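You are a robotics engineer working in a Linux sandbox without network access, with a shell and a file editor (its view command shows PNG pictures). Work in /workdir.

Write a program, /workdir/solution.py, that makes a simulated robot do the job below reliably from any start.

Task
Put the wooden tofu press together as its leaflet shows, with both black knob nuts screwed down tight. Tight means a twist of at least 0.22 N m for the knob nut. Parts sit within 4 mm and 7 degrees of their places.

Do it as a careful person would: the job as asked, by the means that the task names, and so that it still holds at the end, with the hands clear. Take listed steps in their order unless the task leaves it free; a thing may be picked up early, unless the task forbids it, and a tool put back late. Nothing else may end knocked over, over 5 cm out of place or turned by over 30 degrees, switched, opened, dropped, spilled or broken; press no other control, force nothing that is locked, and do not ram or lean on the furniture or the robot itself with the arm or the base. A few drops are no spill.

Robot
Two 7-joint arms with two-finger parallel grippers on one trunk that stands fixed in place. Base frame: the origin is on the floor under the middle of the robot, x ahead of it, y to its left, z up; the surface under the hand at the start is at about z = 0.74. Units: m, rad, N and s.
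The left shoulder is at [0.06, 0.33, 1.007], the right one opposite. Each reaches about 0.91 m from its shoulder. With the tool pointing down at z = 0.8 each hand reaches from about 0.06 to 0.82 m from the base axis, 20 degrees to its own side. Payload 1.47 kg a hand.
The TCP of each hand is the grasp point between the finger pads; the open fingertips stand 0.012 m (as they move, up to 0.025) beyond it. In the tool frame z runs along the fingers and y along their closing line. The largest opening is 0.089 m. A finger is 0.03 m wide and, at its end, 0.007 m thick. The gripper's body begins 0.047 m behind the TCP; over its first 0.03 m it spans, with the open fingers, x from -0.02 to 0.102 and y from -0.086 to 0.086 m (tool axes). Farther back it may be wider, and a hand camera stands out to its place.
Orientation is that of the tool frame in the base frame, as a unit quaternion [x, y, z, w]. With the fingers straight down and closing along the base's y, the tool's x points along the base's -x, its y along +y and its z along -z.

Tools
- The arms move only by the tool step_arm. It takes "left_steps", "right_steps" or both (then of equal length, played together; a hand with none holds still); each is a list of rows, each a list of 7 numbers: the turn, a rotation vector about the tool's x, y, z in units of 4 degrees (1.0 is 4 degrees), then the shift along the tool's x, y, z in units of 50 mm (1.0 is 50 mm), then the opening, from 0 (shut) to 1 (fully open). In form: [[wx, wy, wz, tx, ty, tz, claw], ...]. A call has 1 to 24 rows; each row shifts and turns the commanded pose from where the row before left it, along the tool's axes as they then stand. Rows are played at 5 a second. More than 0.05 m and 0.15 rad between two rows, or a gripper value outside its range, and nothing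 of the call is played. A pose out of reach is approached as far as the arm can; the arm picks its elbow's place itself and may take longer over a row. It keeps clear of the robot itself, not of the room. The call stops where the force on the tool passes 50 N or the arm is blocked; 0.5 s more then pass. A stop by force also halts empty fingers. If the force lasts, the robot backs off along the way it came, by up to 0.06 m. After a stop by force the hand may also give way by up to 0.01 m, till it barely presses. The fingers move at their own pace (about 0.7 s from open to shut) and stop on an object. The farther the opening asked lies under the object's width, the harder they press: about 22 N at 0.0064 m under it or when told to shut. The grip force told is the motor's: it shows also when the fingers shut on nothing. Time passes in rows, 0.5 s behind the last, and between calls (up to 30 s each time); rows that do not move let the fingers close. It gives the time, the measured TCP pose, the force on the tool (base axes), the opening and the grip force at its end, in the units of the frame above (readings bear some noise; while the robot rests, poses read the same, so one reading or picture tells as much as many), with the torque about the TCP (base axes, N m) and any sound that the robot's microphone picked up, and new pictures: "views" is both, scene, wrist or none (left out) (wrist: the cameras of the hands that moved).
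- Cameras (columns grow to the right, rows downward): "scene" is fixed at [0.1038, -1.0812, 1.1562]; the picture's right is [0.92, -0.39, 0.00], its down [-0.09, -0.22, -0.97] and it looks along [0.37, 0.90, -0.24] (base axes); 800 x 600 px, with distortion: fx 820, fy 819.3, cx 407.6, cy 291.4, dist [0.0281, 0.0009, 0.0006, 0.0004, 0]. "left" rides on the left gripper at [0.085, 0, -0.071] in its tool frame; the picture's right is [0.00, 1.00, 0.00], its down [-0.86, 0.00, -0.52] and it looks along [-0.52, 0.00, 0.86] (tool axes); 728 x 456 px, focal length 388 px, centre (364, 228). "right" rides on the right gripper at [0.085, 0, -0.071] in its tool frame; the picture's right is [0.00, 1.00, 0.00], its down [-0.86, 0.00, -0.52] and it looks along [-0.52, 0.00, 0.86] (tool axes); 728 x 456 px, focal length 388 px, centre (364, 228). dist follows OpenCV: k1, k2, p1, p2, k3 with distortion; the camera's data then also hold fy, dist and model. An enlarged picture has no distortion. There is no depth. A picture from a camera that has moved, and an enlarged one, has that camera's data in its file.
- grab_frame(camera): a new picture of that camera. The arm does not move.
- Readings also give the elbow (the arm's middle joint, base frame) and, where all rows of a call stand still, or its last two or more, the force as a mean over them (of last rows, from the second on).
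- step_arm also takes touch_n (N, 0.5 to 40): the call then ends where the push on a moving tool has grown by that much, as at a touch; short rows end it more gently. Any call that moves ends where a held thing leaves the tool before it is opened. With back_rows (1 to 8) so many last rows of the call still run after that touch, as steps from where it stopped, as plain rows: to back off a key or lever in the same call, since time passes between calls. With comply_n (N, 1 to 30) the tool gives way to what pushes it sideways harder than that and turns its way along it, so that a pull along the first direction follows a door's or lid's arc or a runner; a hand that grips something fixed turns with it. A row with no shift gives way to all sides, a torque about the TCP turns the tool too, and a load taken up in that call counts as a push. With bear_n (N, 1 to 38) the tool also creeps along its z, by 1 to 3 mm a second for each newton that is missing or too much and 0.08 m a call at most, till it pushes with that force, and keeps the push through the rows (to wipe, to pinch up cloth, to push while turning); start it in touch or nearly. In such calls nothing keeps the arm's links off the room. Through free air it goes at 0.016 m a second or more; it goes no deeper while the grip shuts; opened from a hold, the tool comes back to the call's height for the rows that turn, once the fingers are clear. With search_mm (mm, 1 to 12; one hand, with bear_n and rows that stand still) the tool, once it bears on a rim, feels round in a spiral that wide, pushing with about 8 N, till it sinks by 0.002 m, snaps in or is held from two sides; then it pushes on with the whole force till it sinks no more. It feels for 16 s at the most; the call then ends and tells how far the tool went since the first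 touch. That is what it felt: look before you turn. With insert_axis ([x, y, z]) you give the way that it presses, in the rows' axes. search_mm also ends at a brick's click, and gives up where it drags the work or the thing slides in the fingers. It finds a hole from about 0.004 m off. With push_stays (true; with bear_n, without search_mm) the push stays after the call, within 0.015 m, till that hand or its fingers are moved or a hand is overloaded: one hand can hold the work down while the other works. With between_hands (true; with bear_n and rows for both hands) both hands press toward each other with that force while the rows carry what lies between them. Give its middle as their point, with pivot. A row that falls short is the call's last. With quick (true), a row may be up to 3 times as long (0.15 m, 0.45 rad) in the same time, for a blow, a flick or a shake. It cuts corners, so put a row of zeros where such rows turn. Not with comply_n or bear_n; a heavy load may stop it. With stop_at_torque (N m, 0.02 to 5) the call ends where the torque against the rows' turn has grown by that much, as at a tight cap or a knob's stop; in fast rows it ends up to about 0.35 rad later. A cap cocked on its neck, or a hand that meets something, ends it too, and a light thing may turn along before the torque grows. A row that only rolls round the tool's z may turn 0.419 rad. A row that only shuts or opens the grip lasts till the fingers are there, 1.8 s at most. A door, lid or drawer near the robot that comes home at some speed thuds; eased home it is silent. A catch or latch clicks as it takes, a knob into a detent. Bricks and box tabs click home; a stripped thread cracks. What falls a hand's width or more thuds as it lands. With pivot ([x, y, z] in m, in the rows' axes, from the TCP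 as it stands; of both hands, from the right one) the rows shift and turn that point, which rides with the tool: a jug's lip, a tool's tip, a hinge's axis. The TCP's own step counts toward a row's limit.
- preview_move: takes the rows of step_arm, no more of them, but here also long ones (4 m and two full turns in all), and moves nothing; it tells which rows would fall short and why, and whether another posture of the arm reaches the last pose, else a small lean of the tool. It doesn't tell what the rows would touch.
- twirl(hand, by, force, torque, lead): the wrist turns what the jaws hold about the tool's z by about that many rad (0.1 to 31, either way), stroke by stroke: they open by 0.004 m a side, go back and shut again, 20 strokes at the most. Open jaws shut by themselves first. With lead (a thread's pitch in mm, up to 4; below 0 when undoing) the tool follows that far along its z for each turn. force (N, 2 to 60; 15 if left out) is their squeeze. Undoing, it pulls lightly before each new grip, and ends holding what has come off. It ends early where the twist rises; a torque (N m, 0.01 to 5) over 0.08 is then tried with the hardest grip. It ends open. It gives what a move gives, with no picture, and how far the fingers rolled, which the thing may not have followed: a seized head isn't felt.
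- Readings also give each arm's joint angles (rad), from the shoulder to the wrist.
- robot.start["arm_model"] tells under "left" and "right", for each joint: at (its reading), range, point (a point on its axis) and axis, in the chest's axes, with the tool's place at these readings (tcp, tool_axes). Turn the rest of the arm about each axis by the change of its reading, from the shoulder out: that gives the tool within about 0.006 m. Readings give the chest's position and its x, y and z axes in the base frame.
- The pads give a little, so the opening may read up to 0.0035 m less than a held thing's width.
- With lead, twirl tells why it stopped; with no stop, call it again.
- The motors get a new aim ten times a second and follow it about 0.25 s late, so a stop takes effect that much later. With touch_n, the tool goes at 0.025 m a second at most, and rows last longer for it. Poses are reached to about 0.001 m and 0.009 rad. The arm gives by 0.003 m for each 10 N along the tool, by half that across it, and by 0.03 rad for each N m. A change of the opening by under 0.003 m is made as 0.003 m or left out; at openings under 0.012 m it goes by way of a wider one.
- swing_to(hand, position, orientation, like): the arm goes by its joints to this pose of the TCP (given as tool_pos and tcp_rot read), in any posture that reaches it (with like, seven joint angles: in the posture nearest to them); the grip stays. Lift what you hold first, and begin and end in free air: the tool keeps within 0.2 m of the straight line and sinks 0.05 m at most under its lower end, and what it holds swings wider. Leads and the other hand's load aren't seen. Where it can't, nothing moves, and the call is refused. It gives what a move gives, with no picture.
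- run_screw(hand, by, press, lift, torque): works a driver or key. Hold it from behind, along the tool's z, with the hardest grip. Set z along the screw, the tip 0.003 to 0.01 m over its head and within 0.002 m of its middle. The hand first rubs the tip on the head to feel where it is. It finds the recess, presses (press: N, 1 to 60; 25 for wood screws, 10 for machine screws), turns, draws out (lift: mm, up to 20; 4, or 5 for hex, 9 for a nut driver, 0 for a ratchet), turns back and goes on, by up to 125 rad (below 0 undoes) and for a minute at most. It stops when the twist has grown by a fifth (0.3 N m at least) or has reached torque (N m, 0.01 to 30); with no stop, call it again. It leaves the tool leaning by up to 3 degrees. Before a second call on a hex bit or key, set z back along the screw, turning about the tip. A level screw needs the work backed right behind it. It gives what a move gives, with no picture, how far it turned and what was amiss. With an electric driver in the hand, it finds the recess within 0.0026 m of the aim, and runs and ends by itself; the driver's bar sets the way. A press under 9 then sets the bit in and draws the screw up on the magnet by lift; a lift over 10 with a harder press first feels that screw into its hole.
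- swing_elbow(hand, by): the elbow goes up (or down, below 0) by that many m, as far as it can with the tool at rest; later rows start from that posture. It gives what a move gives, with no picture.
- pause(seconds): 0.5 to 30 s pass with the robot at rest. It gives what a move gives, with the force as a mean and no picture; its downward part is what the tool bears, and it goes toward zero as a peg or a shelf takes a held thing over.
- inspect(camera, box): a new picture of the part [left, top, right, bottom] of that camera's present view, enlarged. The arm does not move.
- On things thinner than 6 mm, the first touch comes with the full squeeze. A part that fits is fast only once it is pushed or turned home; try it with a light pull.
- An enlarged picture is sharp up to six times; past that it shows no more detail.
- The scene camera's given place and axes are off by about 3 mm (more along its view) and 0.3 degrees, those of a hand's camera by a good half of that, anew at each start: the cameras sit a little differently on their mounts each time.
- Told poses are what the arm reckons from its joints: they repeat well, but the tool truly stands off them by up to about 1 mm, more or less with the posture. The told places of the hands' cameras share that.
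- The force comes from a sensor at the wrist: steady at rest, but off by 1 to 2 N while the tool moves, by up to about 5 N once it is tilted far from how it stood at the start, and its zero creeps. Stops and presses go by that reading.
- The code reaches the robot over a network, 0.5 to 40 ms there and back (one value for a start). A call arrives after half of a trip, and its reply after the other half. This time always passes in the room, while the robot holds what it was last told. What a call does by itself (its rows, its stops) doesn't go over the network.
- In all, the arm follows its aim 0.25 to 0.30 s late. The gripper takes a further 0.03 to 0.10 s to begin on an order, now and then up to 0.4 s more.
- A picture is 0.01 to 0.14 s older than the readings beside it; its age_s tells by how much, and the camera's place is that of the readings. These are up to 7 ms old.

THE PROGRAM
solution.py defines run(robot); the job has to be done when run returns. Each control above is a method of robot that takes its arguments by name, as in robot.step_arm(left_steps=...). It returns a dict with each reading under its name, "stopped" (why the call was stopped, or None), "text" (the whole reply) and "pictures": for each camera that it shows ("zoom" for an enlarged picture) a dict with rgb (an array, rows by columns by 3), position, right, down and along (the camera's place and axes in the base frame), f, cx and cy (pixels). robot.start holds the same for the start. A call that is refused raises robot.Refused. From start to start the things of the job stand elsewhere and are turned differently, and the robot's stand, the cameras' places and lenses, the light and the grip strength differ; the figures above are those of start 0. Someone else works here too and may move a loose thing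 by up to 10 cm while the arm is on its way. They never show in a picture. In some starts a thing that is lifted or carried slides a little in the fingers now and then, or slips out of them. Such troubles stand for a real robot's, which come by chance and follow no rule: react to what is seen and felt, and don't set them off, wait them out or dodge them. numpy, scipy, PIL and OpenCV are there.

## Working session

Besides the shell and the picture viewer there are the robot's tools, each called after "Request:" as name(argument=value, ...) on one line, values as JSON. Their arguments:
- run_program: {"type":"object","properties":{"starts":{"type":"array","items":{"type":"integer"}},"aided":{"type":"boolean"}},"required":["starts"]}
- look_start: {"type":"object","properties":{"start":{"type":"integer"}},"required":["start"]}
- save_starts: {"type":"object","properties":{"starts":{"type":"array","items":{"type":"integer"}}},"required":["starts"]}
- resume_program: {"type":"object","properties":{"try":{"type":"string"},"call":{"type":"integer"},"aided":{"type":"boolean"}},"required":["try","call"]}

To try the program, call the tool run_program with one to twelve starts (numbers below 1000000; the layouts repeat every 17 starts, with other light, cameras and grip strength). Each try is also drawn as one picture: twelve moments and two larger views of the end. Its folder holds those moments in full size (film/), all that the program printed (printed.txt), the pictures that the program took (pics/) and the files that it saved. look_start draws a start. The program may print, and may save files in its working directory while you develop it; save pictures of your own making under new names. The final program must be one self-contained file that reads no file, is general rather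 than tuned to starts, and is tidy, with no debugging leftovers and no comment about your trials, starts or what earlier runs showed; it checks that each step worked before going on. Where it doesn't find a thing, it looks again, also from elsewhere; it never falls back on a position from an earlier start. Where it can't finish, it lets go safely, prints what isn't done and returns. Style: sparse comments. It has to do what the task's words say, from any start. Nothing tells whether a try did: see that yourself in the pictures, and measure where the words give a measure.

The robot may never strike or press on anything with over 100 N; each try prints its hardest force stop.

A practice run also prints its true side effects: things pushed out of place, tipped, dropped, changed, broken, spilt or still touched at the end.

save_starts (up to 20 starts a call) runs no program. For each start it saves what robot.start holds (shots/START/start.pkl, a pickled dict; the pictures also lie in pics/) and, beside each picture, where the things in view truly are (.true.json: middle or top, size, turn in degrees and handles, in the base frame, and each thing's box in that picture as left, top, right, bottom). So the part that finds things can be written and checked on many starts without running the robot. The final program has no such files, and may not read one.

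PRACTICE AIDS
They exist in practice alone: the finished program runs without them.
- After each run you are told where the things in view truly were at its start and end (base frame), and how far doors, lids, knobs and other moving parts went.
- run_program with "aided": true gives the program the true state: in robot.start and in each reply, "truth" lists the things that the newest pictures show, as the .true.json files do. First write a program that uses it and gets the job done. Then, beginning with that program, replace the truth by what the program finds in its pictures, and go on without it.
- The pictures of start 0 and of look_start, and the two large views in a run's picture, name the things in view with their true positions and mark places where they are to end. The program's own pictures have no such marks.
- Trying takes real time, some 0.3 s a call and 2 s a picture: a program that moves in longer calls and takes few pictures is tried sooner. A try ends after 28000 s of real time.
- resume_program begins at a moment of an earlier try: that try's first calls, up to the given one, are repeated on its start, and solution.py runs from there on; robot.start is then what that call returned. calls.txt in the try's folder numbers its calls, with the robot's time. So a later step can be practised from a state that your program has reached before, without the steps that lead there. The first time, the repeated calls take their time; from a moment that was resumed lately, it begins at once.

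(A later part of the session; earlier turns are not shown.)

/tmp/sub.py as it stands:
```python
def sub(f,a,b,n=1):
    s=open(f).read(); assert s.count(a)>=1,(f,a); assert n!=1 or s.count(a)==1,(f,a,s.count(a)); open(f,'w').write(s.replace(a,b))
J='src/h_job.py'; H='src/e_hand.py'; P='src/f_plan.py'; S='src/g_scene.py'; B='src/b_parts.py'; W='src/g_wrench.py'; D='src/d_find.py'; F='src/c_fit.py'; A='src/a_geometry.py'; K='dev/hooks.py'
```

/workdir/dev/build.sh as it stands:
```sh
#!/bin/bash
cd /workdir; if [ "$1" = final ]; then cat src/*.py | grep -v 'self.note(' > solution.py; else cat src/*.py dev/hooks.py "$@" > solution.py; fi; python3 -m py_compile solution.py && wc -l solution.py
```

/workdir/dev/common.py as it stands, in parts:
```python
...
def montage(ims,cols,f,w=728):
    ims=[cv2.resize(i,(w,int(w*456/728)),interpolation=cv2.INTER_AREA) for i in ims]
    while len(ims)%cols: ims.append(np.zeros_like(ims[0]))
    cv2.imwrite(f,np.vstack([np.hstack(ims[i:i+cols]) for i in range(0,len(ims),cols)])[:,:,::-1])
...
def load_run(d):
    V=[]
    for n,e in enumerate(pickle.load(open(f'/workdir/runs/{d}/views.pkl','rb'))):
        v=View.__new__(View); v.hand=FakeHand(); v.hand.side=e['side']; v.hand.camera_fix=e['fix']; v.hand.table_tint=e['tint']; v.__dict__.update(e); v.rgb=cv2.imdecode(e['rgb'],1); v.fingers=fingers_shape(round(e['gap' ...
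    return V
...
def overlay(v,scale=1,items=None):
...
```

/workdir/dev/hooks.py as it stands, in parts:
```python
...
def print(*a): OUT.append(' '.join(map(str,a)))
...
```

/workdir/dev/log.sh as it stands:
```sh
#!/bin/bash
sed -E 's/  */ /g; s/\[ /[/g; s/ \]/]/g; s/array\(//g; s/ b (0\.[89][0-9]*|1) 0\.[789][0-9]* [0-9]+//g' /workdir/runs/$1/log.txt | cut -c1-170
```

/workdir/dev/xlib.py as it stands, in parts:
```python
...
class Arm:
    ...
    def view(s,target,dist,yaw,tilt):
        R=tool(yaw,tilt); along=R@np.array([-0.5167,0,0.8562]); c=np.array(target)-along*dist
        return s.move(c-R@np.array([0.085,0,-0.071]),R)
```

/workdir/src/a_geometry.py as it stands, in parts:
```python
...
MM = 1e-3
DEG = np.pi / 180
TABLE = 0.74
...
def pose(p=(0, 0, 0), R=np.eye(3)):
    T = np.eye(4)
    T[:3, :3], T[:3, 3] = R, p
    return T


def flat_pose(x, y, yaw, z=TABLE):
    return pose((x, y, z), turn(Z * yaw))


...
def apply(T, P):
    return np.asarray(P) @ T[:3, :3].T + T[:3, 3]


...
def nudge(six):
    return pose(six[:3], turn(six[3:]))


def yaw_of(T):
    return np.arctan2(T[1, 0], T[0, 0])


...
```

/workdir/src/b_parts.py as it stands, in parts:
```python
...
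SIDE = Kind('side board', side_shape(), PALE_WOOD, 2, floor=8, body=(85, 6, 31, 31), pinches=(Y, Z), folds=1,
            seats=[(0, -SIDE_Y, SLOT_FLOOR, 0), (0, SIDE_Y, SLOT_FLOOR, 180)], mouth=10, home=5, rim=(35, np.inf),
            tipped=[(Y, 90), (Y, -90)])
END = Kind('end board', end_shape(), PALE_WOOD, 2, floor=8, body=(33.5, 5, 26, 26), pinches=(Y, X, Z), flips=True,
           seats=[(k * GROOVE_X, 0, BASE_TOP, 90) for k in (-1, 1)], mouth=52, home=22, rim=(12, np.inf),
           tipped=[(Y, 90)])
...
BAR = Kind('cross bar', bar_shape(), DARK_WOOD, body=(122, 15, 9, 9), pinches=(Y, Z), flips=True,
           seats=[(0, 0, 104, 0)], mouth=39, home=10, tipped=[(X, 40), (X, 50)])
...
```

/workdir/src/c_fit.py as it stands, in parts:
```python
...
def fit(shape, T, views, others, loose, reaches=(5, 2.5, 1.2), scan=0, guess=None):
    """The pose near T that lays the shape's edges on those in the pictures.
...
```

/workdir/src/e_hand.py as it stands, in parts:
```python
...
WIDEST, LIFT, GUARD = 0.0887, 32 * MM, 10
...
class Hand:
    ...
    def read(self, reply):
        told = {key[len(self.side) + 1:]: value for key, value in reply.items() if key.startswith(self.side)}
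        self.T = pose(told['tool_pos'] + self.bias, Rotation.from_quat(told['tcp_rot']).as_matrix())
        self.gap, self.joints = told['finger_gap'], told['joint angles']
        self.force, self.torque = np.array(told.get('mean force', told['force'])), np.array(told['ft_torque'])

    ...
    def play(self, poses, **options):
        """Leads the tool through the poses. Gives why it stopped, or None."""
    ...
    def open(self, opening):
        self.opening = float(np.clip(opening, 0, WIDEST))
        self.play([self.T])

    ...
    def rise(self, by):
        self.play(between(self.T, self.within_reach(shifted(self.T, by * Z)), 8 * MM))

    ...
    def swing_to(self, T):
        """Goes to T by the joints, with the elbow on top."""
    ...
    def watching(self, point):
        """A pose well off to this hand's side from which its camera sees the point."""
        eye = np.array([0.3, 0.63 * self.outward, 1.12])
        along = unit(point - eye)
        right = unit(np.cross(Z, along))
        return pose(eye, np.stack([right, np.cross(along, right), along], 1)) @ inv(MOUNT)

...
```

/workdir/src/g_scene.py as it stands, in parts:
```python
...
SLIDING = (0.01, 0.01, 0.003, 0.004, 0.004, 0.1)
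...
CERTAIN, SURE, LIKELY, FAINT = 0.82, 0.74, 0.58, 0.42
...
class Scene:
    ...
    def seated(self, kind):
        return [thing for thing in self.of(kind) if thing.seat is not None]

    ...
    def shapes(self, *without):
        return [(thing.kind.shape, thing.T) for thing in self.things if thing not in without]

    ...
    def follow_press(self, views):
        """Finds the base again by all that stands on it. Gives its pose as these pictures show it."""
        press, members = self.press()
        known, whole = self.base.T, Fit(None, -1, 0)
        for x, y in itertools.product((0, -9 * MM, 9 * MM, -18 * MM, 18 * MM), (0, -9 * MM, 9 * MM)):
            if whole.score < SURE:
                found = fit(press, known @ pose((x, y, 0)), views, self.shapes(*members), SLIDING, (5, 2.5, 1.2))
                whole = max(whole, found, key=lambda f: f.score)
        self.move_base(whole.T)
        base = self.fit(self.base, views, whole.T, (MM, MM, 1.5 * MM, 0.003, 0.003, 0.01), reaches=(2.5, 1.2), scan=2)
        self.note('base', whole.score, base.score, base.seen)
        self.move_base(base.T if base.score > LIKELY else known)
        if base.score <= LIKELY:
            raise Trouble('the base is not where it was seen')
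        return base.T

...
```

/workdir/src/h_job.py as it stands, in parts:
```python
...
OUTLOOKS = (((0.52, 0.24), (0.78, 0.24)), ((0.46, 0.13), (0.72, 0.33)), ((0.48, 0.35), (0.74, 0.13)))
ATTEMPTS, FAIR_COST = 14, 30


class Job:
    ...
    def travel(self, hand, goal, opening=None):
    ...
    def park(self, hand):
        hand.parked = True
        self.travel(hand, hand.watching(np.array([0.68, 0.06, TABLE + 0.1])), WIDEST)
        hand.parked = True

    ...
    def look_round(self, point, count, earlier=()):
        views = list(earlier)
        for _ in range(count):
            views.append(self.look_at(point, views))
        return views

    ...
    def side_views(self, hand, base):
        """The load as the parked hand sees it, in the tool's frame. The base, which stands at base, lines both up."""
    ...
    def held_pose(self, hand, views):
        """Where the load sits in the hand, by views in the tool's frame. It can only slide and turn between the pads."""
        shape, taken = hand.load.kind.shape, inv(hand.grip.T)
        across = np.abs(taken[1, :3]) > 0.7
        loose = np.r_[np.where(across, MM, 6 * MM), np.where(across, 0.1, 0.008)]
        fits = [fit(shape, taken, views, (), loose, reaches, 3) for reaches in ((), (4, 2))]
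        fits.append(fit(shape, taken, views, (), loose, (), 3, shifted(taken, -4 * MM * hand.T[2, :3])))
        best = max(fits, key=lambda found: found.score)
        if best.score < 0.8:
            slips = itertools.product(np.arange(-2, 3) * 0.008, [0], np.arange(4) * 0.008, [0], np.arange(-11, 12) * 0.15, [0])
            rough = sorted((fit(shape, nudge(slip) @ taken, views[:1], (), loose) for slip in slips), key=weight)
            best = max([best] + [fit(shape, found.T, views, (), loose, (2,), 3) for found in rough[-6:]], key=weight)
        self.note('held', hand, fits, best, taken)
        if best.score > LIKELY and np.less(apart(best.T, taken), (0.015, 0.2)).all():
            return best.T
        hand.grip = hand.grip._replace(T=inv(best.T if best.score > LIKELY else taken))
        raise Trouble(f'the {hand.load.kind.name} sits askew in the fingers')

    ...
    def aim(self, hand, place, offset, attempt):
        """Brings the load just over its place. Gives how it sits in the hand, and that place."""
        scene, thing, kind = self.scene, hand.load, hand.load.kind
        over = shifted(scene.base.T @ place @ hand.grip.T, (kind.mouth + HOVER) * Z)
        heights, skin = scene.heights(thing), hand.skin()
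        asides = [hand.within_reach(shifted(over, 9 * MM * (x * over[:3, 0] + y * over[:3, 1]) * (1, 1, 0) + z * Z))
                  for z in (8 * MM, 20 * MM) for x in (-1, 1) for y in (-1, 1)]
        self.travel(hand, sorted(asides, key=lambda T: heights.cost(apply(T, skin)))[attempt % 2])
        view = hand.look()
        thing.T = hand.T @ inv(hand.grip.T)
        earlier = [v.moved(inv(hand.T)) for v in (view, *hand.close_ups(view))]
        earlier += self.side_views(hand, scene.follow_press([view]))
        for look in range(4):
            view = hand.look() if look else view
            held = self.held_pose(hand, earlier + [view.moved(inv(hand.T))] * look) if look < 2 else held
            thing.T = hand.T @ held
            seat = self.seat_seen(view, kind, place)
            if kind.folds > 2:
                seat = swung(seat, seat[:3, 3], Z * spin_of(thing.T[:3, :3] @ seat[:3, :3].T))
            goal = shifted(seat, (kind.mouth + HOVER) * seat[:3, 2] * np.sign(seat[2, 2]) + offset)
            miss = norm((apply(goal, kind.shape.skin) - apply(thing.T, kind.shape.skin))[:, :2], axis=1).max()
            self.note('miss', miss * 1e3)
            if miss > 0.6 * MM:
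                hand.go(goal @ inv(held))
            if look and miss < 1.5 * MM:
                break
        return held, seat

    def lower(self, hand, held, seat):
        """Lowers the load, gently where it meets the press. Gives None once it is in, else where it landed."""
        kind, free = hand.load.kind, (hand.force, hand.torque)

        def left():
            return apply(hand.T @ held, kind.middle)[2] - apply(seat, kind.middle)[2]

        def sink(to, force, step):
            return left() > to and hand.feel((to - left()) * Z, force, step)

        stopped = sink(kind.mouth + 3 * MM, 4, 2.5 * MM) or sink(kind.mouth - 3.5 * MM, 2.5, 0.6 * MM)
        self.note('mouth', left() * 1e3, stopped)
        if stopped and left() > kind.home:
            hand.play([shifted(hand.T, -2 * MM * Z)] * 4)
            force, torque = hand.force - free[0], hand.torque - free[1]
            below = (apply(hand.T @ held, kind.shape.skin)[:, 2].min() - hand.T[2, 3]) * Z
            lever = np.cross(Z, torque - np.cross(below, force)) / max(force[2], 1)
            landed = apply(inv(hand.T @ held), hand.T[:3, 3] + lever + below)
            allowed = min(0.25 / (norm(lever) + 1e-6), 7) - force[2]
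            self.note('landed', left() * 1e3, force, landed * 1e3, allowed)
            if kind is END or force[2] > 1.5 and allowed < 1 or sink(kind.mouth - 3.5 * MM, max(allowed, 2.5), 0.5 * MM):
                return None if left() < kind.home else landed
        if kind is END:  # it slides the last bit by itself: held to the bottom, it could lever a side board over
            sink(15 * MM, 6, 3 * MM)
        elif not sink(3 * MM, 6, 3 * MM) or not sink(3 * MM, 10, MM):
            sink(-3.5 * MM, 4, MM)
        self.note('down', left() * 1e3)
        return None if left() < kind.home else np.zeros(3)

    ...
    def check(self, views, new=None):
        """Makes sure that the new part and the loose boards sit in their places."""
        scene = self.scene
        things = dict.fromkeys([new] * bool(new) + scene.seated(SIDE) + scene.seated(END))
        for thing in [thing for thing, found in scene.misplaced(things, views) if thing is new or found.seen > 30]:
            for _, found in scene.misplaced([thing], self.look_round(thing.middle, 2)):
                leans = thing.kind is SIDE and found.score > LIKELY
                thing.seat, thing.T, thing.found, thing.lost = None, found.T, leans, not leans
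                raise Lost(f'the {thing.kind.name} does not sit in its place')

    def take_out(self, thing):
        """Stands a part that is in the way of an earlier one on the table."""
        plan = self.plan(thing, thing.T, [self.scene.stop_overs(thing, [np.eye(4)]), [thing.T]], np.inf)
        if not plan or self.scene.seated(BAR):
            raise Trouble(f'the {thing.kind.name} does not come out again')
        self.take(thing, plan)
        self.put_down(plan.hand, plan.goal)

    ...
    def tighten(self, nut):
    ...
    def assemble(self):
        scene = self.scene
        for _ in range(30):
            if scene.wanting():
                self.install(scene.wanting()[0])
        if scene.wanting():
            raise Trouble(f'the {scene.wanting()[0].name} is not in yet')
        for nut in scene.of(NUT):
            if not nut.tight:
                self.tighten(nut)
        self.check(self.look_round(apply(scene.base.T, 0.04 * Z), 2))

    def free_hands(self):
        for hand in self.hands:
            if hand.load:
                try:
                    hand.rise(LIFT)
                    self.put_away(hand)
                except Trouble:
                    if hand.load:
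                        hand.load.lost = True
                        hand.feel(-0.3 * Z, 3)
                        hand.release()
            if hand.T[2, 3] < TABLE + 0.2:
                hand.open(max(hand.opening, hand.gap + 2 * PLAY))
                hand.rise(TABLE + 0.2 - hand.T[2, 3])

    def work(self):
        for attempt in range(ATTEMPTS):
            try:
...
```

```bash
cd /workdir; cat > /tmp/e.py <<'EOF'
exec(open('/tmp/sub.py').read())
sub(J,"""        earlier += self.side_views(hand, scene.follow_press([view]))
""","""        if kind in (SIDE, END):  # the hand's own camera sees these boards edge-on
            earlier += self.side_views(hand, scene.follow_press([view]))
""")
sub(J,"""            rough = sorted((fit(shape, nudge(slip) @ taken, views[:1], (), loose) for slip in slips), key=weight)
""","""            whole = views[:1] + [view for view in views if view.hand is not hand]
            rough = sorted((fit(shape, nudge(slip) @ taken, whole, (), loose) for slip in slips), key=weight)
""")
sub(J,"""        if stopped and left() > kind.home:
            hand.play(""","""        if stopped and left() > kind.mouth + 4 * MM:
            return np.zeros(3)
        if stopped and left() > kind.home:
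            hand.play(""")
sub(J,"""        self.travel(hand, hand.watching(np.array([0.68, 0.06, TABLE + 0.1])), WIDEST)
""","""        self.travel(hand, hand.watching(WATCHED), WIDEST)
""")
sub(J,"ATTEMPTS, FAIR_COST = 14, 30\n","WATCHED = np.array([0.68, 0.06, TABLE + 0.1])\nATTEMPTS, FAIR_COST = 14, 30\n")
sub(J,"""                hand.rise(TABLE + 0.2 - hand.T[2, 3])
""","""                hand.rise(TABLE + 0.2 - hand.T[2, 3])
            if abs(hand.joints[2]) > 1.2 and hand.T[2, 3] > TABLE + 0.17:
                hand.swing_to(hand.watching(WATCHED))
""")
EOF
python3 /tmp/e.py; dev/log.sh 043_start16 | grep -B6 -A3 -E 'did not close|base is not' | cut -c1-150; dev/log.sh 043_start19 | grep -B5 -A2 -E 'did not close|not get tight' | cut -c1-150
```

```text
 v82 0.90 0.91 0.90 0.91 [0.7 -0.2 -0.5 -0.2] m 14
 v83 0.93 0.92 0.92 0.93 [0.8 -0.2 -0.5 -0.1] m 1.1 mouth 34.3 down 0.6
 IN cros0 v84 0.93 n229 [0.6 0.2 0.3] [-0.3 0.2 -0.2]
@634
PLAN knob nut [568.62 -296.27 752.] 0 right cost 3.2 tilt 0 lean 0 tip [0. 0. 5.]
 refined v85 knob nut 0.86 [0.73 1.23 0.44]
Trouble: the fingers did not close on the knob nut b 0.61 0.68 733 h 0.83 h 0.78
 spots knob nut (0.34, 627.0, -272.0, 745.0) (0.34, 656.0, -255.0, 872.0) (0.62, 632.0, -270.0, 752.0) (0.4, 568.0, -297.0, 760.0)
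 located v92 knob nut 0.90 ([632., -270., 752.]), [0., -0., 1.]))
@701
--
 nut v117 0.86 [0.2 0.3 0.1 0.3] z124.8 t4.7 | 0.00 0 g32.8
 nut v118 0.83 [-1.1 -0.5 0.1 -0.1] z124.5 t5.0 | 0.00 0 g32.8
 nut v119 0.83 [0.6 -0.3 -0.2 -0.] z123.9 t5.3 | 0.00 0 g32.8
 nut v120 0.86 [0.2 0. 0.1 0.1] z123.6 t5.7 | 0.00 0 g32.8
 nut v121 0.86 [-1. 0. -0. -0.] z123.1 t6.0 | 0.34 8 15 18 21 26 28 34 44 g32.8
@915 b 0.48 0.4 150
Trouble: the base is not where it was seen b 0.47 0.42 437 h 0.75 h 0.84
 IN side0 v129 0.92 n12 [-1. -5.1 0.5] [11.2 0.4 -0.4]
@967
 strokes right 0.0 86.0 326.0
 v53 0.79 0.79 0.69 0.79 [-0.2 0.3 1. 0.3] m 1.2 mouth 33.7 down 1.1
 IN lid0 v54 0.78 n158 [0.3 0.1 -0.8] [-0.4 1.1 -0.2]
@403
PLAN pressing block [436.38 112.19 753.] 0 left cost 1.8 tilt 0 lean 0 tip [0. 0. 8.]
 refined v55 pressing block 0.89 [1.18 -0.77 0.]
Trouble: the fingers did not close on the pressing block b 0.69 0.76 1099 h 0.82 h 0.69
 spots pressing block (0.67, 451.0, 198.0, 757.0) (0.84, 450.0, 198.0, 753.0) (0.4, 438.0, 112.0, 760.0)
 located v62 pressing block 1.00 ([448., 198., 753.]), [0., 0., -1.]))
--
 strokes left 0.0 42.5 282.5
 nut v120 0.82 [1. 0.2 0.3 59.5] z130.3 t0.0 | 0.00 0 g32.8
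 nut v121 0.41 [-4.3 -1.2 0.5 2.2] z130.0 t0.7 b 0.62 0.74 196
 IN knob1 v122 0.46 n205 [2.4 0.8 0.6] [1.3 -0.4 -0.]
 IN knob1 v124 0.60 n411 [0.5 -0.2 -0.5] [-0.4 -0.5 -1.8]
Trouble: the knob nut did not get tight b 0.63 0.73 904 h 0.83 h 0.82
@985
 strokes left 0.0 400.8 640.8
```

```bash
cd /workdir; dev/log.sh 043_start19 | grep -A14 -E 'not get tight' | cut -c1-150; grep -o 'tofu press base[^;]*' runs/043_start16/printed.txt; python3 - <<'EOF'
exec(open('/workdir/dev/common.py').read())
V=load_run('043_start16')
for n in (100,121,122,123,126,127,128,129,130,len(V)-1):
    T=V[n].things[0][1]; print(n,(T[:2,3]*1e3).round(1),round(yaw_of(T)/DEG,1))
W=load_run('043_start19')
montage([overlay(V[122]),overlay(W[120],items=[]),overlay(W[121],items=[]),overlay(W[122])],2,'/workdir/dev/m.png')
EOF
```

```text
Trouble: the knob nut did not get tight b 0.63 0.73 904 h 0.83 h 0.82
@985
 strokes left 0.0 400.8 640.8
 nut v131 0.90 [0.9 -0.7 -0.3 37.2] z130.0 t0.0 | 0.00 0 g32.8
 nut v132 0.87 [-0.1 -0.9 -0.5 -0.2] z128.7 t0.6 | 0.00 0 g32.8
 nut v133 0.88 [-0.3 0.3 -0. -0.2] z127.9 t1.3 | 0.00 0 g32.8
 nut v134 0.87 [0.6 -0.1 -0. 0.3] z127.0 t1.9 | 0.00 0 g32.8
 nut v135 0.86 [-0. -0.5 0. 0.1] z126.2 t2.6 | 0.00 0 g32.8
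 nut v136 0.86 [-0.9 0.4 0.1 0.3] z125.4 t3.3 | 0.00 0 g32.8
 nut v137 0.86 [0.7 -2. -0.1 0.1] z124.5 t3.9 | 0.00 0 g32.8
 nut v138 0.87 [-1. -0.2 0. -0.1] z123.7 t4.6 | 0.00 0 g32.8
 nut v139 0.88 [-0.3 0.2 -0.2 0.3] z122.6 t5.3 | 0.35 0 7 9 10 16 18 25 30 19 35 37 g32.8 b 0.76 0.8 398
 IN side0 v141 0.96 n68 [-1. -8.6 1.6] [14.8 -0.1 0.2]
The press is together and both knob nuts are tight.
100 [702.6  45. ] 67.7
121 [702.6  44.4] 67.7
122 [702.6  44.4] 67.7
123 [702.6  44.4] 67.7
126 [702.6  44.4] 67.7
127 [699.7  50.4] 70.6
128 [699.7  50.4] 70.6
129 [698.   50.6] 71.0
130 [698.2  50.3] 71.0Traceback (most recent call last):
  File "<stdin>", line 4, in <module>
IndexError: list index out of range
```

View /workdir/dev/m.png

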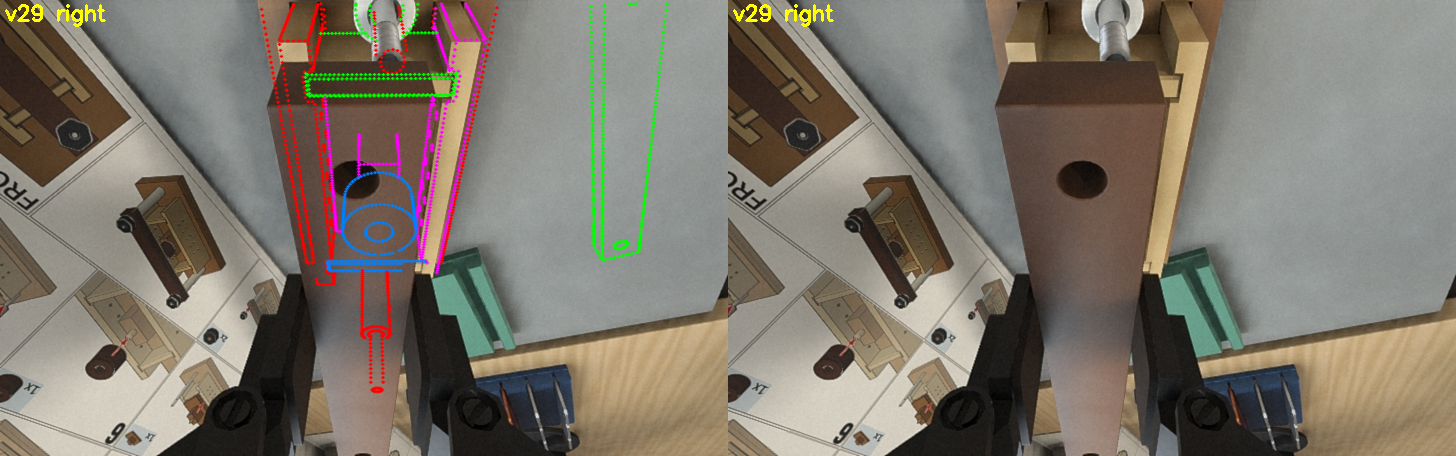

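```bash
cd /workdir; dev/log.sh 043_start16 | tail -22 | cut -c1-150; python3 - <<'EOF'
exec(open('/workdir/dev/common.py').read())
V=load_run('043_start16'); print(len(V),len(V[-1].things))
W=load_run('043_start19')
montage([overlay(V[122]),overlay(W[120],items=[]),overlay(W[121],items=[]),overlay(W[122])],2,'/workdir/dev/m.png')
EOF
```

```text
 nut v120 0.86 [0.2 0. 0.1 0.1] z123.6 t5.7 | 0.00 0 g32.8
 nut v121 0.86 [-1. 0. -0. -0.] z123.1 t6.0 | 0.34 8 15 18 21 26 28 34 44 g32.8
@915 b 0.48 0.4 150
Trouble: the base is not where it was seen b 0.47 0.42 437 h 0.75 h 0.84
 IN side0 v129 0.92 n12 [-1. -5.1 0.5] [11.2 0.4 -0.4]
@967
 strokes right 0.0 86.0 326.0
 nut v131 0.95 [0.6 -0.9 1.2 -0.] z131.2 t0.0 | 0.00 0 g32.8
 nut v132 0.96 [-0.7 -0.3 -0.5 -0.3] z130.0 t0.6 | 0.00 0 g32.8
 nut v133 0.95 [0.2 1.3 -0.2 0.2] z129.0 t1.3 | 0.00 0 g32.8
 nut v134 0.96 [0.8 -0.4 0.1 -0.] z128.2 t2.0 | 0.00 0 g32.8
 nut v135 0.94 [-0.5 -0.7 -0. -0.2] z127.4 t2.6 | 0.00 0 g32.8
 nut v136 0.94 [0.3 0.7 0. -0.1] z126.5 t3.3 | 0.00 0 g32.8
 nut v137 0.96 [1. -0.6 -0.1 -0.1] z125.7 t4.0 | 0.00 0 g32.8
 nut v138 0.92 [-1.1 -0.6 0.2 0.1] z125.1 t4.6 | 0.00 0 g32.8
 nut v139 0.93 [-0.3 0.7 -0.1 -0.] z124.1 t5.3 | 0.00 0 g32.8
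 nut v140 0.91 [0.3 -0.2 0.1 0.] z123.3 t6.0 | 0.34 0 8 12 12 16 23 21 29 37 25 34 49 g32.8 b 0.62 0.57 394
 IN side0 v142 0.87 n59 [-2.3 -7. 0.5] [15.1 -1.1 -2.]
 IN side1 v142 0.63 n578 [1. -0.5 -0.1] [2. 1.1 -2.6]
 IN end 0 v142 0.66 n185 [-0.3 -3.1 0.7] [0.4 -1.5 -2.]
 IN end 1 v142 0.72 n193 [-1.3 2.5 -0.] [-1.4 -0.9 -3.]
The press is together and both knob nuts are tight.
182 0
```

View /workdir/dev/m.png

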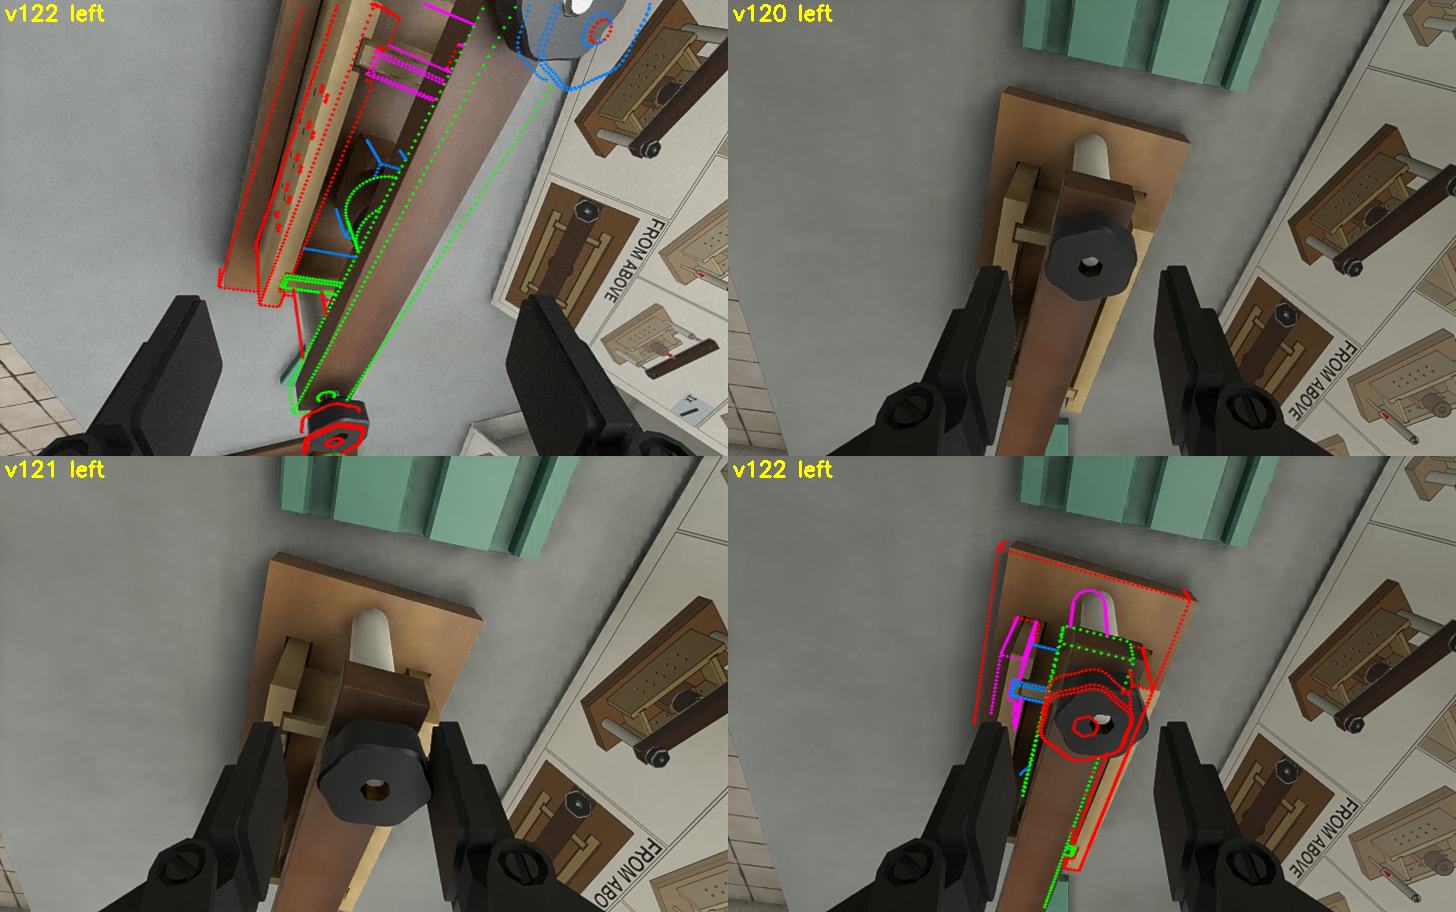

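```bash
cd /workdir; cat > /tmp/e.py <<'EOF'
exec(open('/tmp/sub.py').read())
sub(S,"""        for x, y in itertools.product((0, -9 * MM, 9 * MM, -18 * MM, 18 * MM), (0, -9 * MM, 9 * MM)):
            if whole.score < SURE:
                found = fit(press, known @ pose((x, y, 0)), views, self.shapes(*members), SLIDING, (5, 2.5, 1.2))
""","""        for yaw, x, y in itertools.product((0, -4, 4), (0, -9, 9, -18, 18), (0, -9, 9)):
            if whole.score < (0.65 if yaw else SURE):
                guess = known @ flat_pose(x * MM, y * MM, yaw * DEG, 0)
                found = fit(press, guess, views, self.shapes(*members), SLIDING, (5, 2.5, 1.2))
""")
sub(J,'''        """Makes sure that the new part and the loose boards sit in their places."""
        scene = self.scene
        things = dict.fromkeys([new] * bool(new) + scene.seated(SIDE) + scene.seated(END))
''','''        """Makes sure that the new part sits in its place, and the boards too as long as they stand open."""
        scene = self.scene
        boards = [] if scene.seated(BAR) else scene.seated(SIDE) + scene.seated(END)
        things = dict.fromkeys([new] * bool(new) + boards)
''')
sub(J,"        if not plan or self.scene.seated(BAR):\n","        if not plan:\n")
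sub(J,"""                self.tighten(nut)
        self.check(self.look_round(apply(scene.base.T, 0.04 * Z), 2))
""","""                self.tighten(nut)
""")
EOF
python3 /tmp/e.py; grep -n "def flat_pose" -A4 src/a_geometry.py; cat src/g_wrench.py; dev/build.sh
```

```text
46:def flat_pose(x, y, yaw, z=TABLE):
47-    return pose((x, y, z), turn(Z * yaw))
48-
49-
50-def inv(T):


# ---------------------------------------------------------------- screwing down

TIGHT, TIGHT_ENOUGH = 0.31, 0.26


class Wrench:
    """A hand that turns the knob nut at T to and fro between the angles high and low about its rod."""

    def __init__(self, T, bottom, heights, hands):
        self.T, self.bottom, self.firm = T, bottom, False
        self.hand, self.grip, self.low, self.high = best_strokes(shifted(T, (bottom - T[2, 3]) * Z), heights, hands)

    @property
    def angle(self):
        middle = (self.low + self.high) / 2
        return middle + wrap(yaw_of(self.hand.T @ inv(self.grip.T)) - middle)

    @property
    def twist(self):
        hand = self.hand
        return (hand.torque + np.cross(hand.T[:3, 3] - self.T[:3, 3], hand.force))[2]

    def at(self, angle, sunk=0.0):
        return flat_pose(*self.T[:2, 3], angle, max(self.T[2, 3] - sunk, self.bottom)) @ self.grip.T

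    def swing(self, to, step=0.13, lead=0.0, **options):
        start = self.angle
        angles = np.linspace(start, to, int(abs(to - start) / step) + 2)[1:]
        return self.hand.play([self.at(angle, lead * (start - angle)) for angle in angles], **options)

    def turn(self, to, step, **options):
        start, lead = self.angle, THREAD_PITCH * MM / (2 * np.pi)
        stopped = self.swing(to, step, lead, **options)
        self.T = self.T @ flat_pose(0, 0, self.angle - start, lead * (self.angle - start))
        return stopped

    def stroke(self):
        """Grips, turns and lets go. Gives the twist that the nut bore twice running, and whether the fingers slid."""
        hand, free = self.hand, self.twist
        holds = hand.close_on(self.grip.width)
        gap, twists, borne = hand.gap, [], 0
        while holds and self.angle > self.low + 2 * DEG and borne < TIGHT and len(twists) < 60:
            if self.firm:
                self.turn(self.angle - 3 * DEG, 1.2 * DEG)
                twists.append(self.twist - free)
                borne = max(borne, min(twists[-2:]) * (len(twists) > 1))
                self.firm = len(twists) < 3 or max(twists[-3:]) > 0.08
            else:
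                self.firm, twists = self.turn(self.low, 0.1, stop_at_torque=0.1) is not None, twists + [0]
            holds = hand.gap < gap + 0.7 * MM
        self.log = twists, gap, hand.gap
        hand.open(self.grip.gap)
        return borne, not holds
2215 solution.py
```

Request:
run_program(starts=[24,27,28,30,31,23])

```text
start 24: the program ran to its end; ended at 1674 s after 898 calls; force stops 0; side effects: none; picture: runs/047_start24/film.png
truly, at the start (base frame, m): tofu press base middle [0.703, 0.058, 0.811], turned -113.0 degrees; ribbed drain board middle [0.512, 0.337, 0.749], turned -101.0 degrees; grooved side board middle [0.725, 0.309, 0.779], turned -87.0 degrees; end board middle [0.679, 0.256, 0.774], turned -87.0 degrees; grooved side board middle [0.773, 0.311, 0.779], turned -87.0 degrees; end board middle [0.675, 0.356, 0.774], turned -87.0 degrees; pressing lid middle [0.523, -0.17, 0.767], turned 65.0 degrees; round pressing block middle [0.886, -0.25, 0.753], turned 101.0 degrees; stop sleeve middle [0.732, -0.152, 0.79], turned 95.0 degrees; stop sleeve middle [0.738, -0.216, 0.79], turned 95.0 degrees; cross bar middle [0.547, 0.133, 0.749], turned 91.0 degrees; knob nut middle [0.611, -0.238, 0.749], turned 100.0 degrees; knob nut middle [0.77, -0.303, 0.749], turned 173.0 degrees; baked mooncake middle [0.577, -0.395, 0.761], turned -100.0 degrees; cooling board middle [0.622, -0.395, 0.745], turned -90.0 degrees; silver divider middle [0.617, 0.585, 0.784], turned -90.0 degrees
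truly, at the end (base frame, m): tofu press base middle [0.692, 0.06, 0.811], turned -112.0 degrees; grooved side board middle [0.659, 0.073, 0.785], turned 68.0 degrees; end board middle [0.716, 0.12, 0.79], turned -22.0 degrees; grooved side board middle [0.726, 0.047, 0.785], turned -112.0 degrees; end board middle [0.668, 0.0, 0.79], turned 159.0 degrees; pressing lid middle [0.692, 0.061, 0.804], turned 68.0 degrees; round pressing block middle [0.692, 0.061, 0.831], turned 154.0 degrees; stop sleeve middle [0.731, 0.157, 0.804], turned 50.0 degrees; stop sleeve middle [0.654, -0.037, 0.804], turned 119.0 degrees; cross bar middle [0.693, 0.061, 0.854], turned 68.0 degrees; knob nut middle [0.731, 0.158, 0.872], turned 123.0 degrees; knob nut middle [0.654, -0.037, 0.872], turned -122.0 degrees; red gift box left front ear middle [0.502, -0.557, 0.741], turned to -0.0 degrees (shut 90.0, open 0.0); silver divider middle [0.617, 0.585, 0.784], turned -90.0 degrees; red gift box front wall middle [0.501, -0.67, 0.741], turned to 0.0 degrees (shut 90.0, open 0.0); silver divider middle [0.652, 0.585, 0.784], turned -90.0 degrees
truly, parts that move: red gift box left front ear turns from 90 (shut) to 0 (open) degrees: -0 at the start, -0 to -0 on the way, -0 at the end; red gift box front wall turns from 90 (shut) to 0 (open) degrees: 0 at the start, 0 to 0 on the way, 0 at the end; red gift box left inner wall turns from 90 (shut) to 0 (open) degrees: 0 at the start, 0 to 0 on the way, 0 at the end; red gift box left wall top turns from 90 (shut) to 0 (open) degrees: 0 at the start, 0 to 0 on the way, 0 at the end
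Trouble: the sleeve is not where it was seen
The press is together and both knob nuts are tight.

start 27: the program ran to its end; ended at 1745 s after 1006 calls; force stops 0; side effects: none; picture: runs/047_start27/film.png
truly, at the start (base frame, m): tofu press base middle [0.696, 0.151, 0.811], turned 2.0 degrees; ribbed drain board middle [0.535, 0.366, 0.749], turned 2.0 degrees; grooved side board middle [0.692, 0.361, 0.779], turned -98.0 degrees; end board middle [0.637, 0.318, 0.774], turned -98.0 degrees; grooved side board middle [0.739, 0.354, 0.779], turned -98.0 degrees; end board middle [0.651, 0.417, 0.774], turned -98.0 degrees; pressing lid middle [0.562, -0.161, 0.767], turned 117.0 degrees; round pressing block middle [0.63, -0.038, 0.753], turned -3.0 degrees; stop sleeve middle [0.753, -0.134, 0.79], turned 97.0 degrees; stop sleeve middle [0.761, -0.197, 0.79], turned 97.0 degrees; cross bar middle [0.5, 0.192, 0.749], turned -81.0 degrees; knob nut middle [0.667, -0.186, 0.749], turned 29.0 degrees; knob nut middle [0.809, -0.064, 0.749], turned 115.0 degrees; baked mooncake middle [0.577, -0.345, 0.761], turned -100.0 degrees; cooling board middle [0.622, -0.345, 0.745], turned -90.0 degrees; green tea mooncake middle [0.667, -0.345, 0.761], turned -75.0 degrees
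truly, at the end (base frame, m): tofu press base middle [0.691, 0.161, 0.811], turned 1.0 degrees; grooved side board middle [0.691, 0.197, 0.785], turned 1.0 degrees; end board middle [0.627, 0.16, 0.79], turned -89.0 degrees; grooved side board middle [0.692, 0.125, 0.785], turned -179.0 degrees; end board middle [0.757, 0.162, 0.79], turned 91.0 degrees; pressing lid middle [0.693, 0.162, 0.804], turned 0.0 degrees; round pressing block middle [0.693, 0.162, 0.831], turned 94.0 degrees; stop sleeve middle [0.796, 0.163, 0.804], turned 99.0 degrees; stop sleeve middle [0.587, 0.159, 0.804], turned 175.0 degrees; cross bar middle [0.692, 0.161, 0.854], turned -179.0 degrees; knob nut middle [0.586, 0.16, 0.872], turned 127.0 degrees; knob nut middle [0.796, 0.163, 0.872], turned 96.0 degrees; red gift box left front ear middle [0.501, -0.507, 0.741], turned to -0.0 degrees (shut 90.0, open 0.0); red gift box front wall middle [0.5, -0.62, 0.741], turned to 0.0 degrees (shut 90.0, open 0.0); silver divider middle [0.617, 0.635, 0.784], turned -90.0 degrees; red gift box left outer wall middle [0.585, -0.501, 0.741], turned to -0.0 degrees (shut 90.0, open 0.0)
truly, parts that move: red gift box left front ear turns from 90 (shut) to 0 (open) degrees: -0 at the start, -0 to -0 on the way, -0 at the end; red gift box front wall turns from 90 (shut) to 0 (open) degrees: 0 at the start, 0 to 0 on the way, 0 at the end; red gift box left outer wall turns from 90 (shut) to 0 (open) degrees: -0 at the start, -0 to -0 on the way, -0 at the end; red gift box left inner wall turns from 90 (shut) to 0 (open) degrees: 0 at the start, 0 to 0 on the way, 0 at the end
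Trouble: the pressing block slipped out of the fingers
Trouble: the fingers did not close on the knob nut
The press is together and both knob nuts are tight.

start 28: the program ran to its end; ended at 1379 s after 719 calls; force stops 0; side effects: none; picture: runs/047_start28/film.png
truly, at the start (base frame, m): tofu press base middle [0.522, 0.146, 0.811], turned 98.0 degrees; ribbed drain board middle [0.424, 0.387, 0.749], turned -141.0 degrees; grooved side board middle [0.587, 0.402, 0.779], turned -102.0 degrees; end board middle [0.529, 0.362, 0.774], turned -102.0 degrees; grooved side board middle [0.634, 0.392, 0.779], turned -102.0 degrees; end board middle [0.549, 0.46, 0.774], turned -102.0 degrees; pressing lid middle [0.351, -0.063, 0.767], turned -86.0 degrees; round pressing block middle [0.648, 0.08, 0.753], turned -123.0 degrees; stop sleeve middle [0.483, -0.095, 0.79], turned 111.0 degrees; stop sleeve middle [0.506, -0.155, 0.79], turned 111.0 degrees; cross bar middle [0.339, 0.169, 0.749], turned -82.0 degrees; knob nut middle [0.343, -0.207, 0.749], turned 135.0 degrees; knob nut middle [0.719, -0.143, 0.749], turned 168.0 degrees; green peg stand middle [0.494, -0.125, 0.755], turned -69.0 degrees; baked mooncake middle [0.427, -0.295, 0.761], turned -100.0 degrees; green tea mooncake middle [0.517, -0.295, 0.761], turned -75.0 degrees
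truly, at the end (base frame, m): tofu press base middle [0.518, 0.143, 0.811], turned 94.0 degrees; grooved side board middle [0.482, 0.14, 0.785], turned 94.0 degrees; end board middle [0.523, 0.078, 0.79], turned -175.0 degrees; grooved side board middle [0.554, 0.147, 0.785], turned -86.0 degrees; end board middle [0.513, 0.208, 0.79], turned -175.0 degrees; pressing lid middle [0.52, 0.143, 0.804], turned -86.0 degrees; round pressing block middle [0.521, 0.143, 0.831], turned -73.0 degrees; stop sleeve middle [0.51, 0.249, 0.804], turned 160.0 degrees; stop sleeve middle [0.526, 0.039, 0.804], turned -80.0 degrees; cross bar middle [0.518, 0.143, 0.854], turned 95.0 degrees; knob nut middle [0.51, 0.248, 0.872], turned -36.0 degrees; knob nut middle [0.526, 0.039, 0.872], turned -49.0 degrees; silver divider middle [0.467, 0.685, 0.784], turned -90.0 degrees; red gift box front wall middle [0.351, -0.57, 0.741], turned to 0.0 degrees (shut 90.0, open 0.0); red gift box left front ear middle [0.351, -0.457, 0.741], turned to -0.0 degrees (shut 90.0, open 0.0); silver divider middle [0.502, 0.685, 0.784], turned -90.0 degrees
truly, parts that move: red gift box front wall turns from 90 (shut) to 0 (open) degrees: 0 at the start, 0 to 0 on the way, 0 at the end; red gift box left front ear turns from 90 (shut) to 0 (open) degrees: -0 at the start, -0 to -0 on the way, -0 at the end
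The press is together and both knob nuts are tight.

start 30: the program ran to its end; ended at 2267 s after 1148 calls; force stops 0; side effects: none; picture: runs/047_start30/film.png
truly, at the start (base frame, m): tofu press base middle [0.596, 0.055, 0.811], turned -101.0 degrees; ribbed drain board middle [0.472, 0.346, 0.749], turned 167.0 degrees; grooved side board middle [0.65, 0.306, 0.779], turned -101.0 degrees; end board middle [0.593, 0.266, 0.774], turned -101.0 degrees; grooved side board middle [0.697, 0.296, 0.779], turned -101.0 degrees; end board middle [0.613, 0.364, 0.774], turned -101.0 degrees; pressing lid middle [0.47, -0.187, 0.767], turned -152.0 degrees; round pressing block middle [0.873, -0.106, 0.753], turned -142.0 degrees; stop sleeve middle [0.627, -0.17, 0.79], turned 98.0 degrees; stop sleeve middle [0.636, -0.234, 0.79], turned 98.0 degrees; cross bar middle [0.473, 0.07, 0.749], turned -91.0 degrees; knob nut middle [0.476, -0.095, 0.749], turned -176.0 degrees; knob nut middle [0.432, -0.341, 0.749], turned 70.0 degrees; baked mooncake middle [0.527, -0.395, 0.761], turned -100.0 degrees; green peg stand middle [0.631, -0.202, 0.755], turned -82.0 degrees; green drying rack middle [0.65, 0.306, 0.751], turned -101.0 degrees
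truly, at the end (base frame, m): tofu press base middle [0.593, 0.06, 0.811], turned -100.0 degrees; grooved side board middle [0.629, 0.053, 0.785], turned -100.0 degrees; end board middle [0.604, 0.124, 0.79], turned -10.0 degrees; grooved side board middle [0.558, 0.066, 0.785], turned 80.0 degrees; end board middle [0.582, -0.004, 0.79], turned 170.0 degrees; pressing lid middle [0.593, 0.06, 0.804], turned -100.0 degrees; round pressing block middle [0.594, 0.06, 0.831], turned 164.0 degrees; stop sleeve middle [0.574, -0.043, 0.804], turned 103.0 degrees; stop sleeve middle [0.612, 0.164, 0.804], turned 148.0 degrees; cross bar middle [0.594, 0.059, 0.854], turned -100.0 degrees; knob nut middle [0.612, 0.163, 0.872], turned -171.0 degrees; knob nut middle [0.575, -0.043, 0.872], turned 71.0 degrees; silver divider middle [0.567, 0.585, 0.784], turned -90.0 degrees; red gift box left front ear middle [0.452, -0.557, 0.741], turned to -0.0 degrees (shut 90.0, open 0.0); silver divider middle [0.602, 0.585, 0.784], turned -90.0 degrees; red gift box front wall middle [0.451, -0.67, 0.741], turned to 0.0 degrees (shut 90.0, open 0.0)
truly, parts that move: red gift box left front ear turns from 90 (shut) to 0 (open) degrees: -0 at the start, -0 to -0 on the way, -0 at the end; red gift box front wall turns from 90 (shut) to 0 (open) degrees: 0 at the start, 0 to 0 on the way, 0 at the end; red gift box left wall top turns from 90 (shut) to 0 (open) degrees: 0 at the start, 0 to 0 on the way, 0 at the end; red gift box left inner wall turns from 90 (shut) to 0 (open) degrees: 0 at the start, 0 to 0 on the way, 0 at the end
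Trouble: the lid sits askew in the fingers
Trouble: the cross bar does not sit in its place
Trouble: one cross bar is missing
Trouble: one cross bar is missing
Trouble: the knob nut did not get tight
The press is together and both knob nuts are tight.

start 31: the program ran to its end; ended at 1316 s after 743 calls; force stops 0; side effects: none; picture: runs/047_start31/film.png
truly, at the start (base frame, m): tofu press base middle [0.642, -0.077, 0.811], turned -176.0 degrees; ribbed drain board middle [0.447, 0.26, 0.749], turned 97.0 degrees; grooved side board middle [0.609, 0.172, 0.779], turned -101.0 degrees; end board middle [0.552, 0.132, 0.774], turned -101.0 degrees; grooved side board middle [0.656, 0.163, 0.779], turned -101.0 degrees; end board middle [0.571, 0.231, 0.774], turned -101.0 degrees; pressing lid middle [0.474, -0.304, 0.767], turned -44.0 degrees; round pressing block middle [0.489, -0.194, 0.753], turned -69.0 degrees; stop sleeve middle [0.736, -0.211, 0.79], turned 92.0 degrees; stop sleeve middle [0.737, -0.274, 0.79], turned 92.0 degrees; cross bar middle [0.477, 0.005, 0.749], turned -89.0 degrees; knob nut middle [0.403, -0.024, 0.749], turned -13.0 degrees; knob nut middle [0.729, -0.386, 0.749], turned -118.0 degrees; baked mooncake middle [0.527, -0.445, 0.761], turned -100.0 degrees; cooling board middle [0.572, -0.445, 0.745], turned -90.0 degrees; green tea mooncake middle [0.617, -0.445, 0.761], turned -75.0 degrees
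truly, at the end (base frame, m): tofu press base middle [0.637, -0.075, 0.811], turned -177.0 degrees; grooved side board middle [0.634, -0.039, 0.785], turned 4.0 degrees; end board middle [0.701, -0.072, 0.79], turned -87.0 degrees; grooved side board middle [0.639, -0.111, 0.785], turned -177.0 degrees; end board middle [0.572, -0.079, 0.79], turned 94.0 degrees; pressing lid middle [0.637, -0.074, 0.804], turned 4.0 degrees; round pressing block middle [0.638, -0.074, 0.831], turned -66.0 degrees; stop sleeve middle [0.742, -0.069, 0.804], turned 110.0 degrees; stop sleeve middle [0.532, -0.081, 0.804], turned 110.0 degrees; cross bar middle [0.636, -0.075, 0.854], turned -177.0 degrees; knob nut middle [0.742, -0.068, 0.872], turned -111.0 degrees; knob nut middle [0.532, -0.081, 0.872], turned -157.0 degrees; silver divider middle [0.567, 0.535, 0.784], turned -90.0 degrees; red gift box left front ear middle [0.452, -0.607, 0.741], turned to -0.0 degrees (shut 90.0, open 0.0); baked mooncake middle [0.527, -0.445, 0.761], turned -100.0 degrees; silver divider middle [0.602, 0.535, 0.784], turned -90.0 degrees
truly, parts that move: red gift box left front ear turns from 90 (shut) to 0 (open) degrees: -0 at the start, -0 to -0 on the way, -0 at the end; red gift box left inner wall turns from 90 (shut) to 0 (open) degrees: 0 at the start, 0 to 0 on the way, 0 at the end
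The press is together and both knob nuts are tight.

start 23: the program ran to its end; ended at 3667 s after 1992 calls; force stops 0; side effects: none; picture: runs/047_start23/film.png
truly, at the start (base frame, m): tofu press base middle [0.721, 0.112, 0.811], turned 111.0 degrees; ribbed drain board middle [0.496, 0.374, 0.749], turned 69.0 degrees; grooved side board middle [0.692, 0.355, 0.779], turned -90.0 degrees; end board middle [0.644, 0.305, 0.774], turned -90.0 degrees; grooved side board middle [0.74, 0.355, 0.779], turned -90.0 degrees; end board middle [0.644, 0.405, 0.774], turned -90.0 degrees; pressing lid middle [0.564, 0.056, 0.767], turned 98.0 degrees; round pressing block middle [0.864, -0.149, 0.753], turned 35.0 degrees; stop sleeve middle [0.723, -0.133, 0.79], turned 100.0 degrees; stop sleeve middle [0.735, -0.196, 0.79], turned 100.0 degrees; cross bar middle [0.473, 0.135, 0.749], turned -101.0 degrees; knob nut middle [0.592, -0.068, 0.749], turned 12.0 degrees; knob nut middle [0.524, -0.062, 0.749], turned 73.0 degrees; baked mooncake middle [0.577, -0.345, 0.761], turned -100.0 degrees; cooling board middle [0.622, -0.345, 0.745], turned -90.0 degrees; green tea mooncake middle [0.667, -0.345, 0.761], turned -75.0 degrees
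truly, at the end (base frame, m): tofu press base middle [0.717, 0.121, 0.811], turned 113.0 degrees; grooved side board middle [0.75, 0.135, 0.785], turned -67.0 degrees; end board middle [0.743, 0.062, 0.79], turned 23.0 degrees; grooved side board middle [0.684, 0.106, 0.785], turned 113.0 degrees; end board middle [0.692, 0.18, 0.79], turned -157.0 degrees; pressing lid middle [0.719, 0.121, 0.804], turned 113.0 degrees; round pressing block middle [0.719, 0.121, 0.831], turned 43.0 degrees; stop sleeve middle [0.676, 0.218, 0.804], turned 64.0 degrees; stop sleeve middle [0.758, 0.025, 0.804], turned -172.0 degrees; cross bar middle [0.717, 0.122, 0.854], turned 113.0 degrees; knob nut middle [0.758, 0.025, 0.879], turned 83.0 degrees; knob nut middle [0.676, 0.218, 0.874], turned 137.0 degrees; red gift box left front ear middle [0.501, -0.507, 0.741], turned to -0.0 degrees (shut 90.0, open 0.0); silver divider middle [0.617, 0.635, 0.784], turned -90.0 degrees; red gift box left outer wall middle [0.585, -0.501, 0.741], turned to -0.0 degrees (shut 90.0, open 0.0); red gift box left wall top middle [0.585, -0.47, 0.741], turned to 0.0 degrees (shut 90.0, open 0.0)
truly, parts that move: red gift box left front ear turns from 90 (shut) to 0 (open) degrees: -0 at the start, -0 to -0 on the way, -0 at the end; red gift box front wall turns from 90 (shut) to 0 (open) degrees: 0 at the start, 0 to 0 on the way, 0 at the end; red gift box left outer wall turns from 90 (shut) to 0 (open) degrees: -0 at the start, -0 to -0 on the way, -0 at the end; red gift box left inner wall turns from 90 (shut) to 0 (open) degrees: 0 at the start, 0 to 0 on the way, 0 at the end; red gift box left wall top turns from 90 (shut) to 0 (open) degrees: 0 at the start, 0 to 0 on the way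, 0 at the end
Trouble: the fingers did not close on the drain board
Trouble: the knob nut does not sit in its place
Trouble: one knob nut is missing
Trouble: one knob nut is missing
Trouble: one knob nut is missing
Trouble: one knob nut is missing
Trouble: one knob nut is missing
Trouble: one knob nut is missing
Trouble: one knob nut is missing
Trouble: one knob nut is missing
Trouble: one knob nut is missing
Trouble: one knob nut is missing
Trouble: one knob nut is missing
Trouble: one knob nut is missing
Not done: 1 knob nut to put in, 2 knob nut to tighten
```

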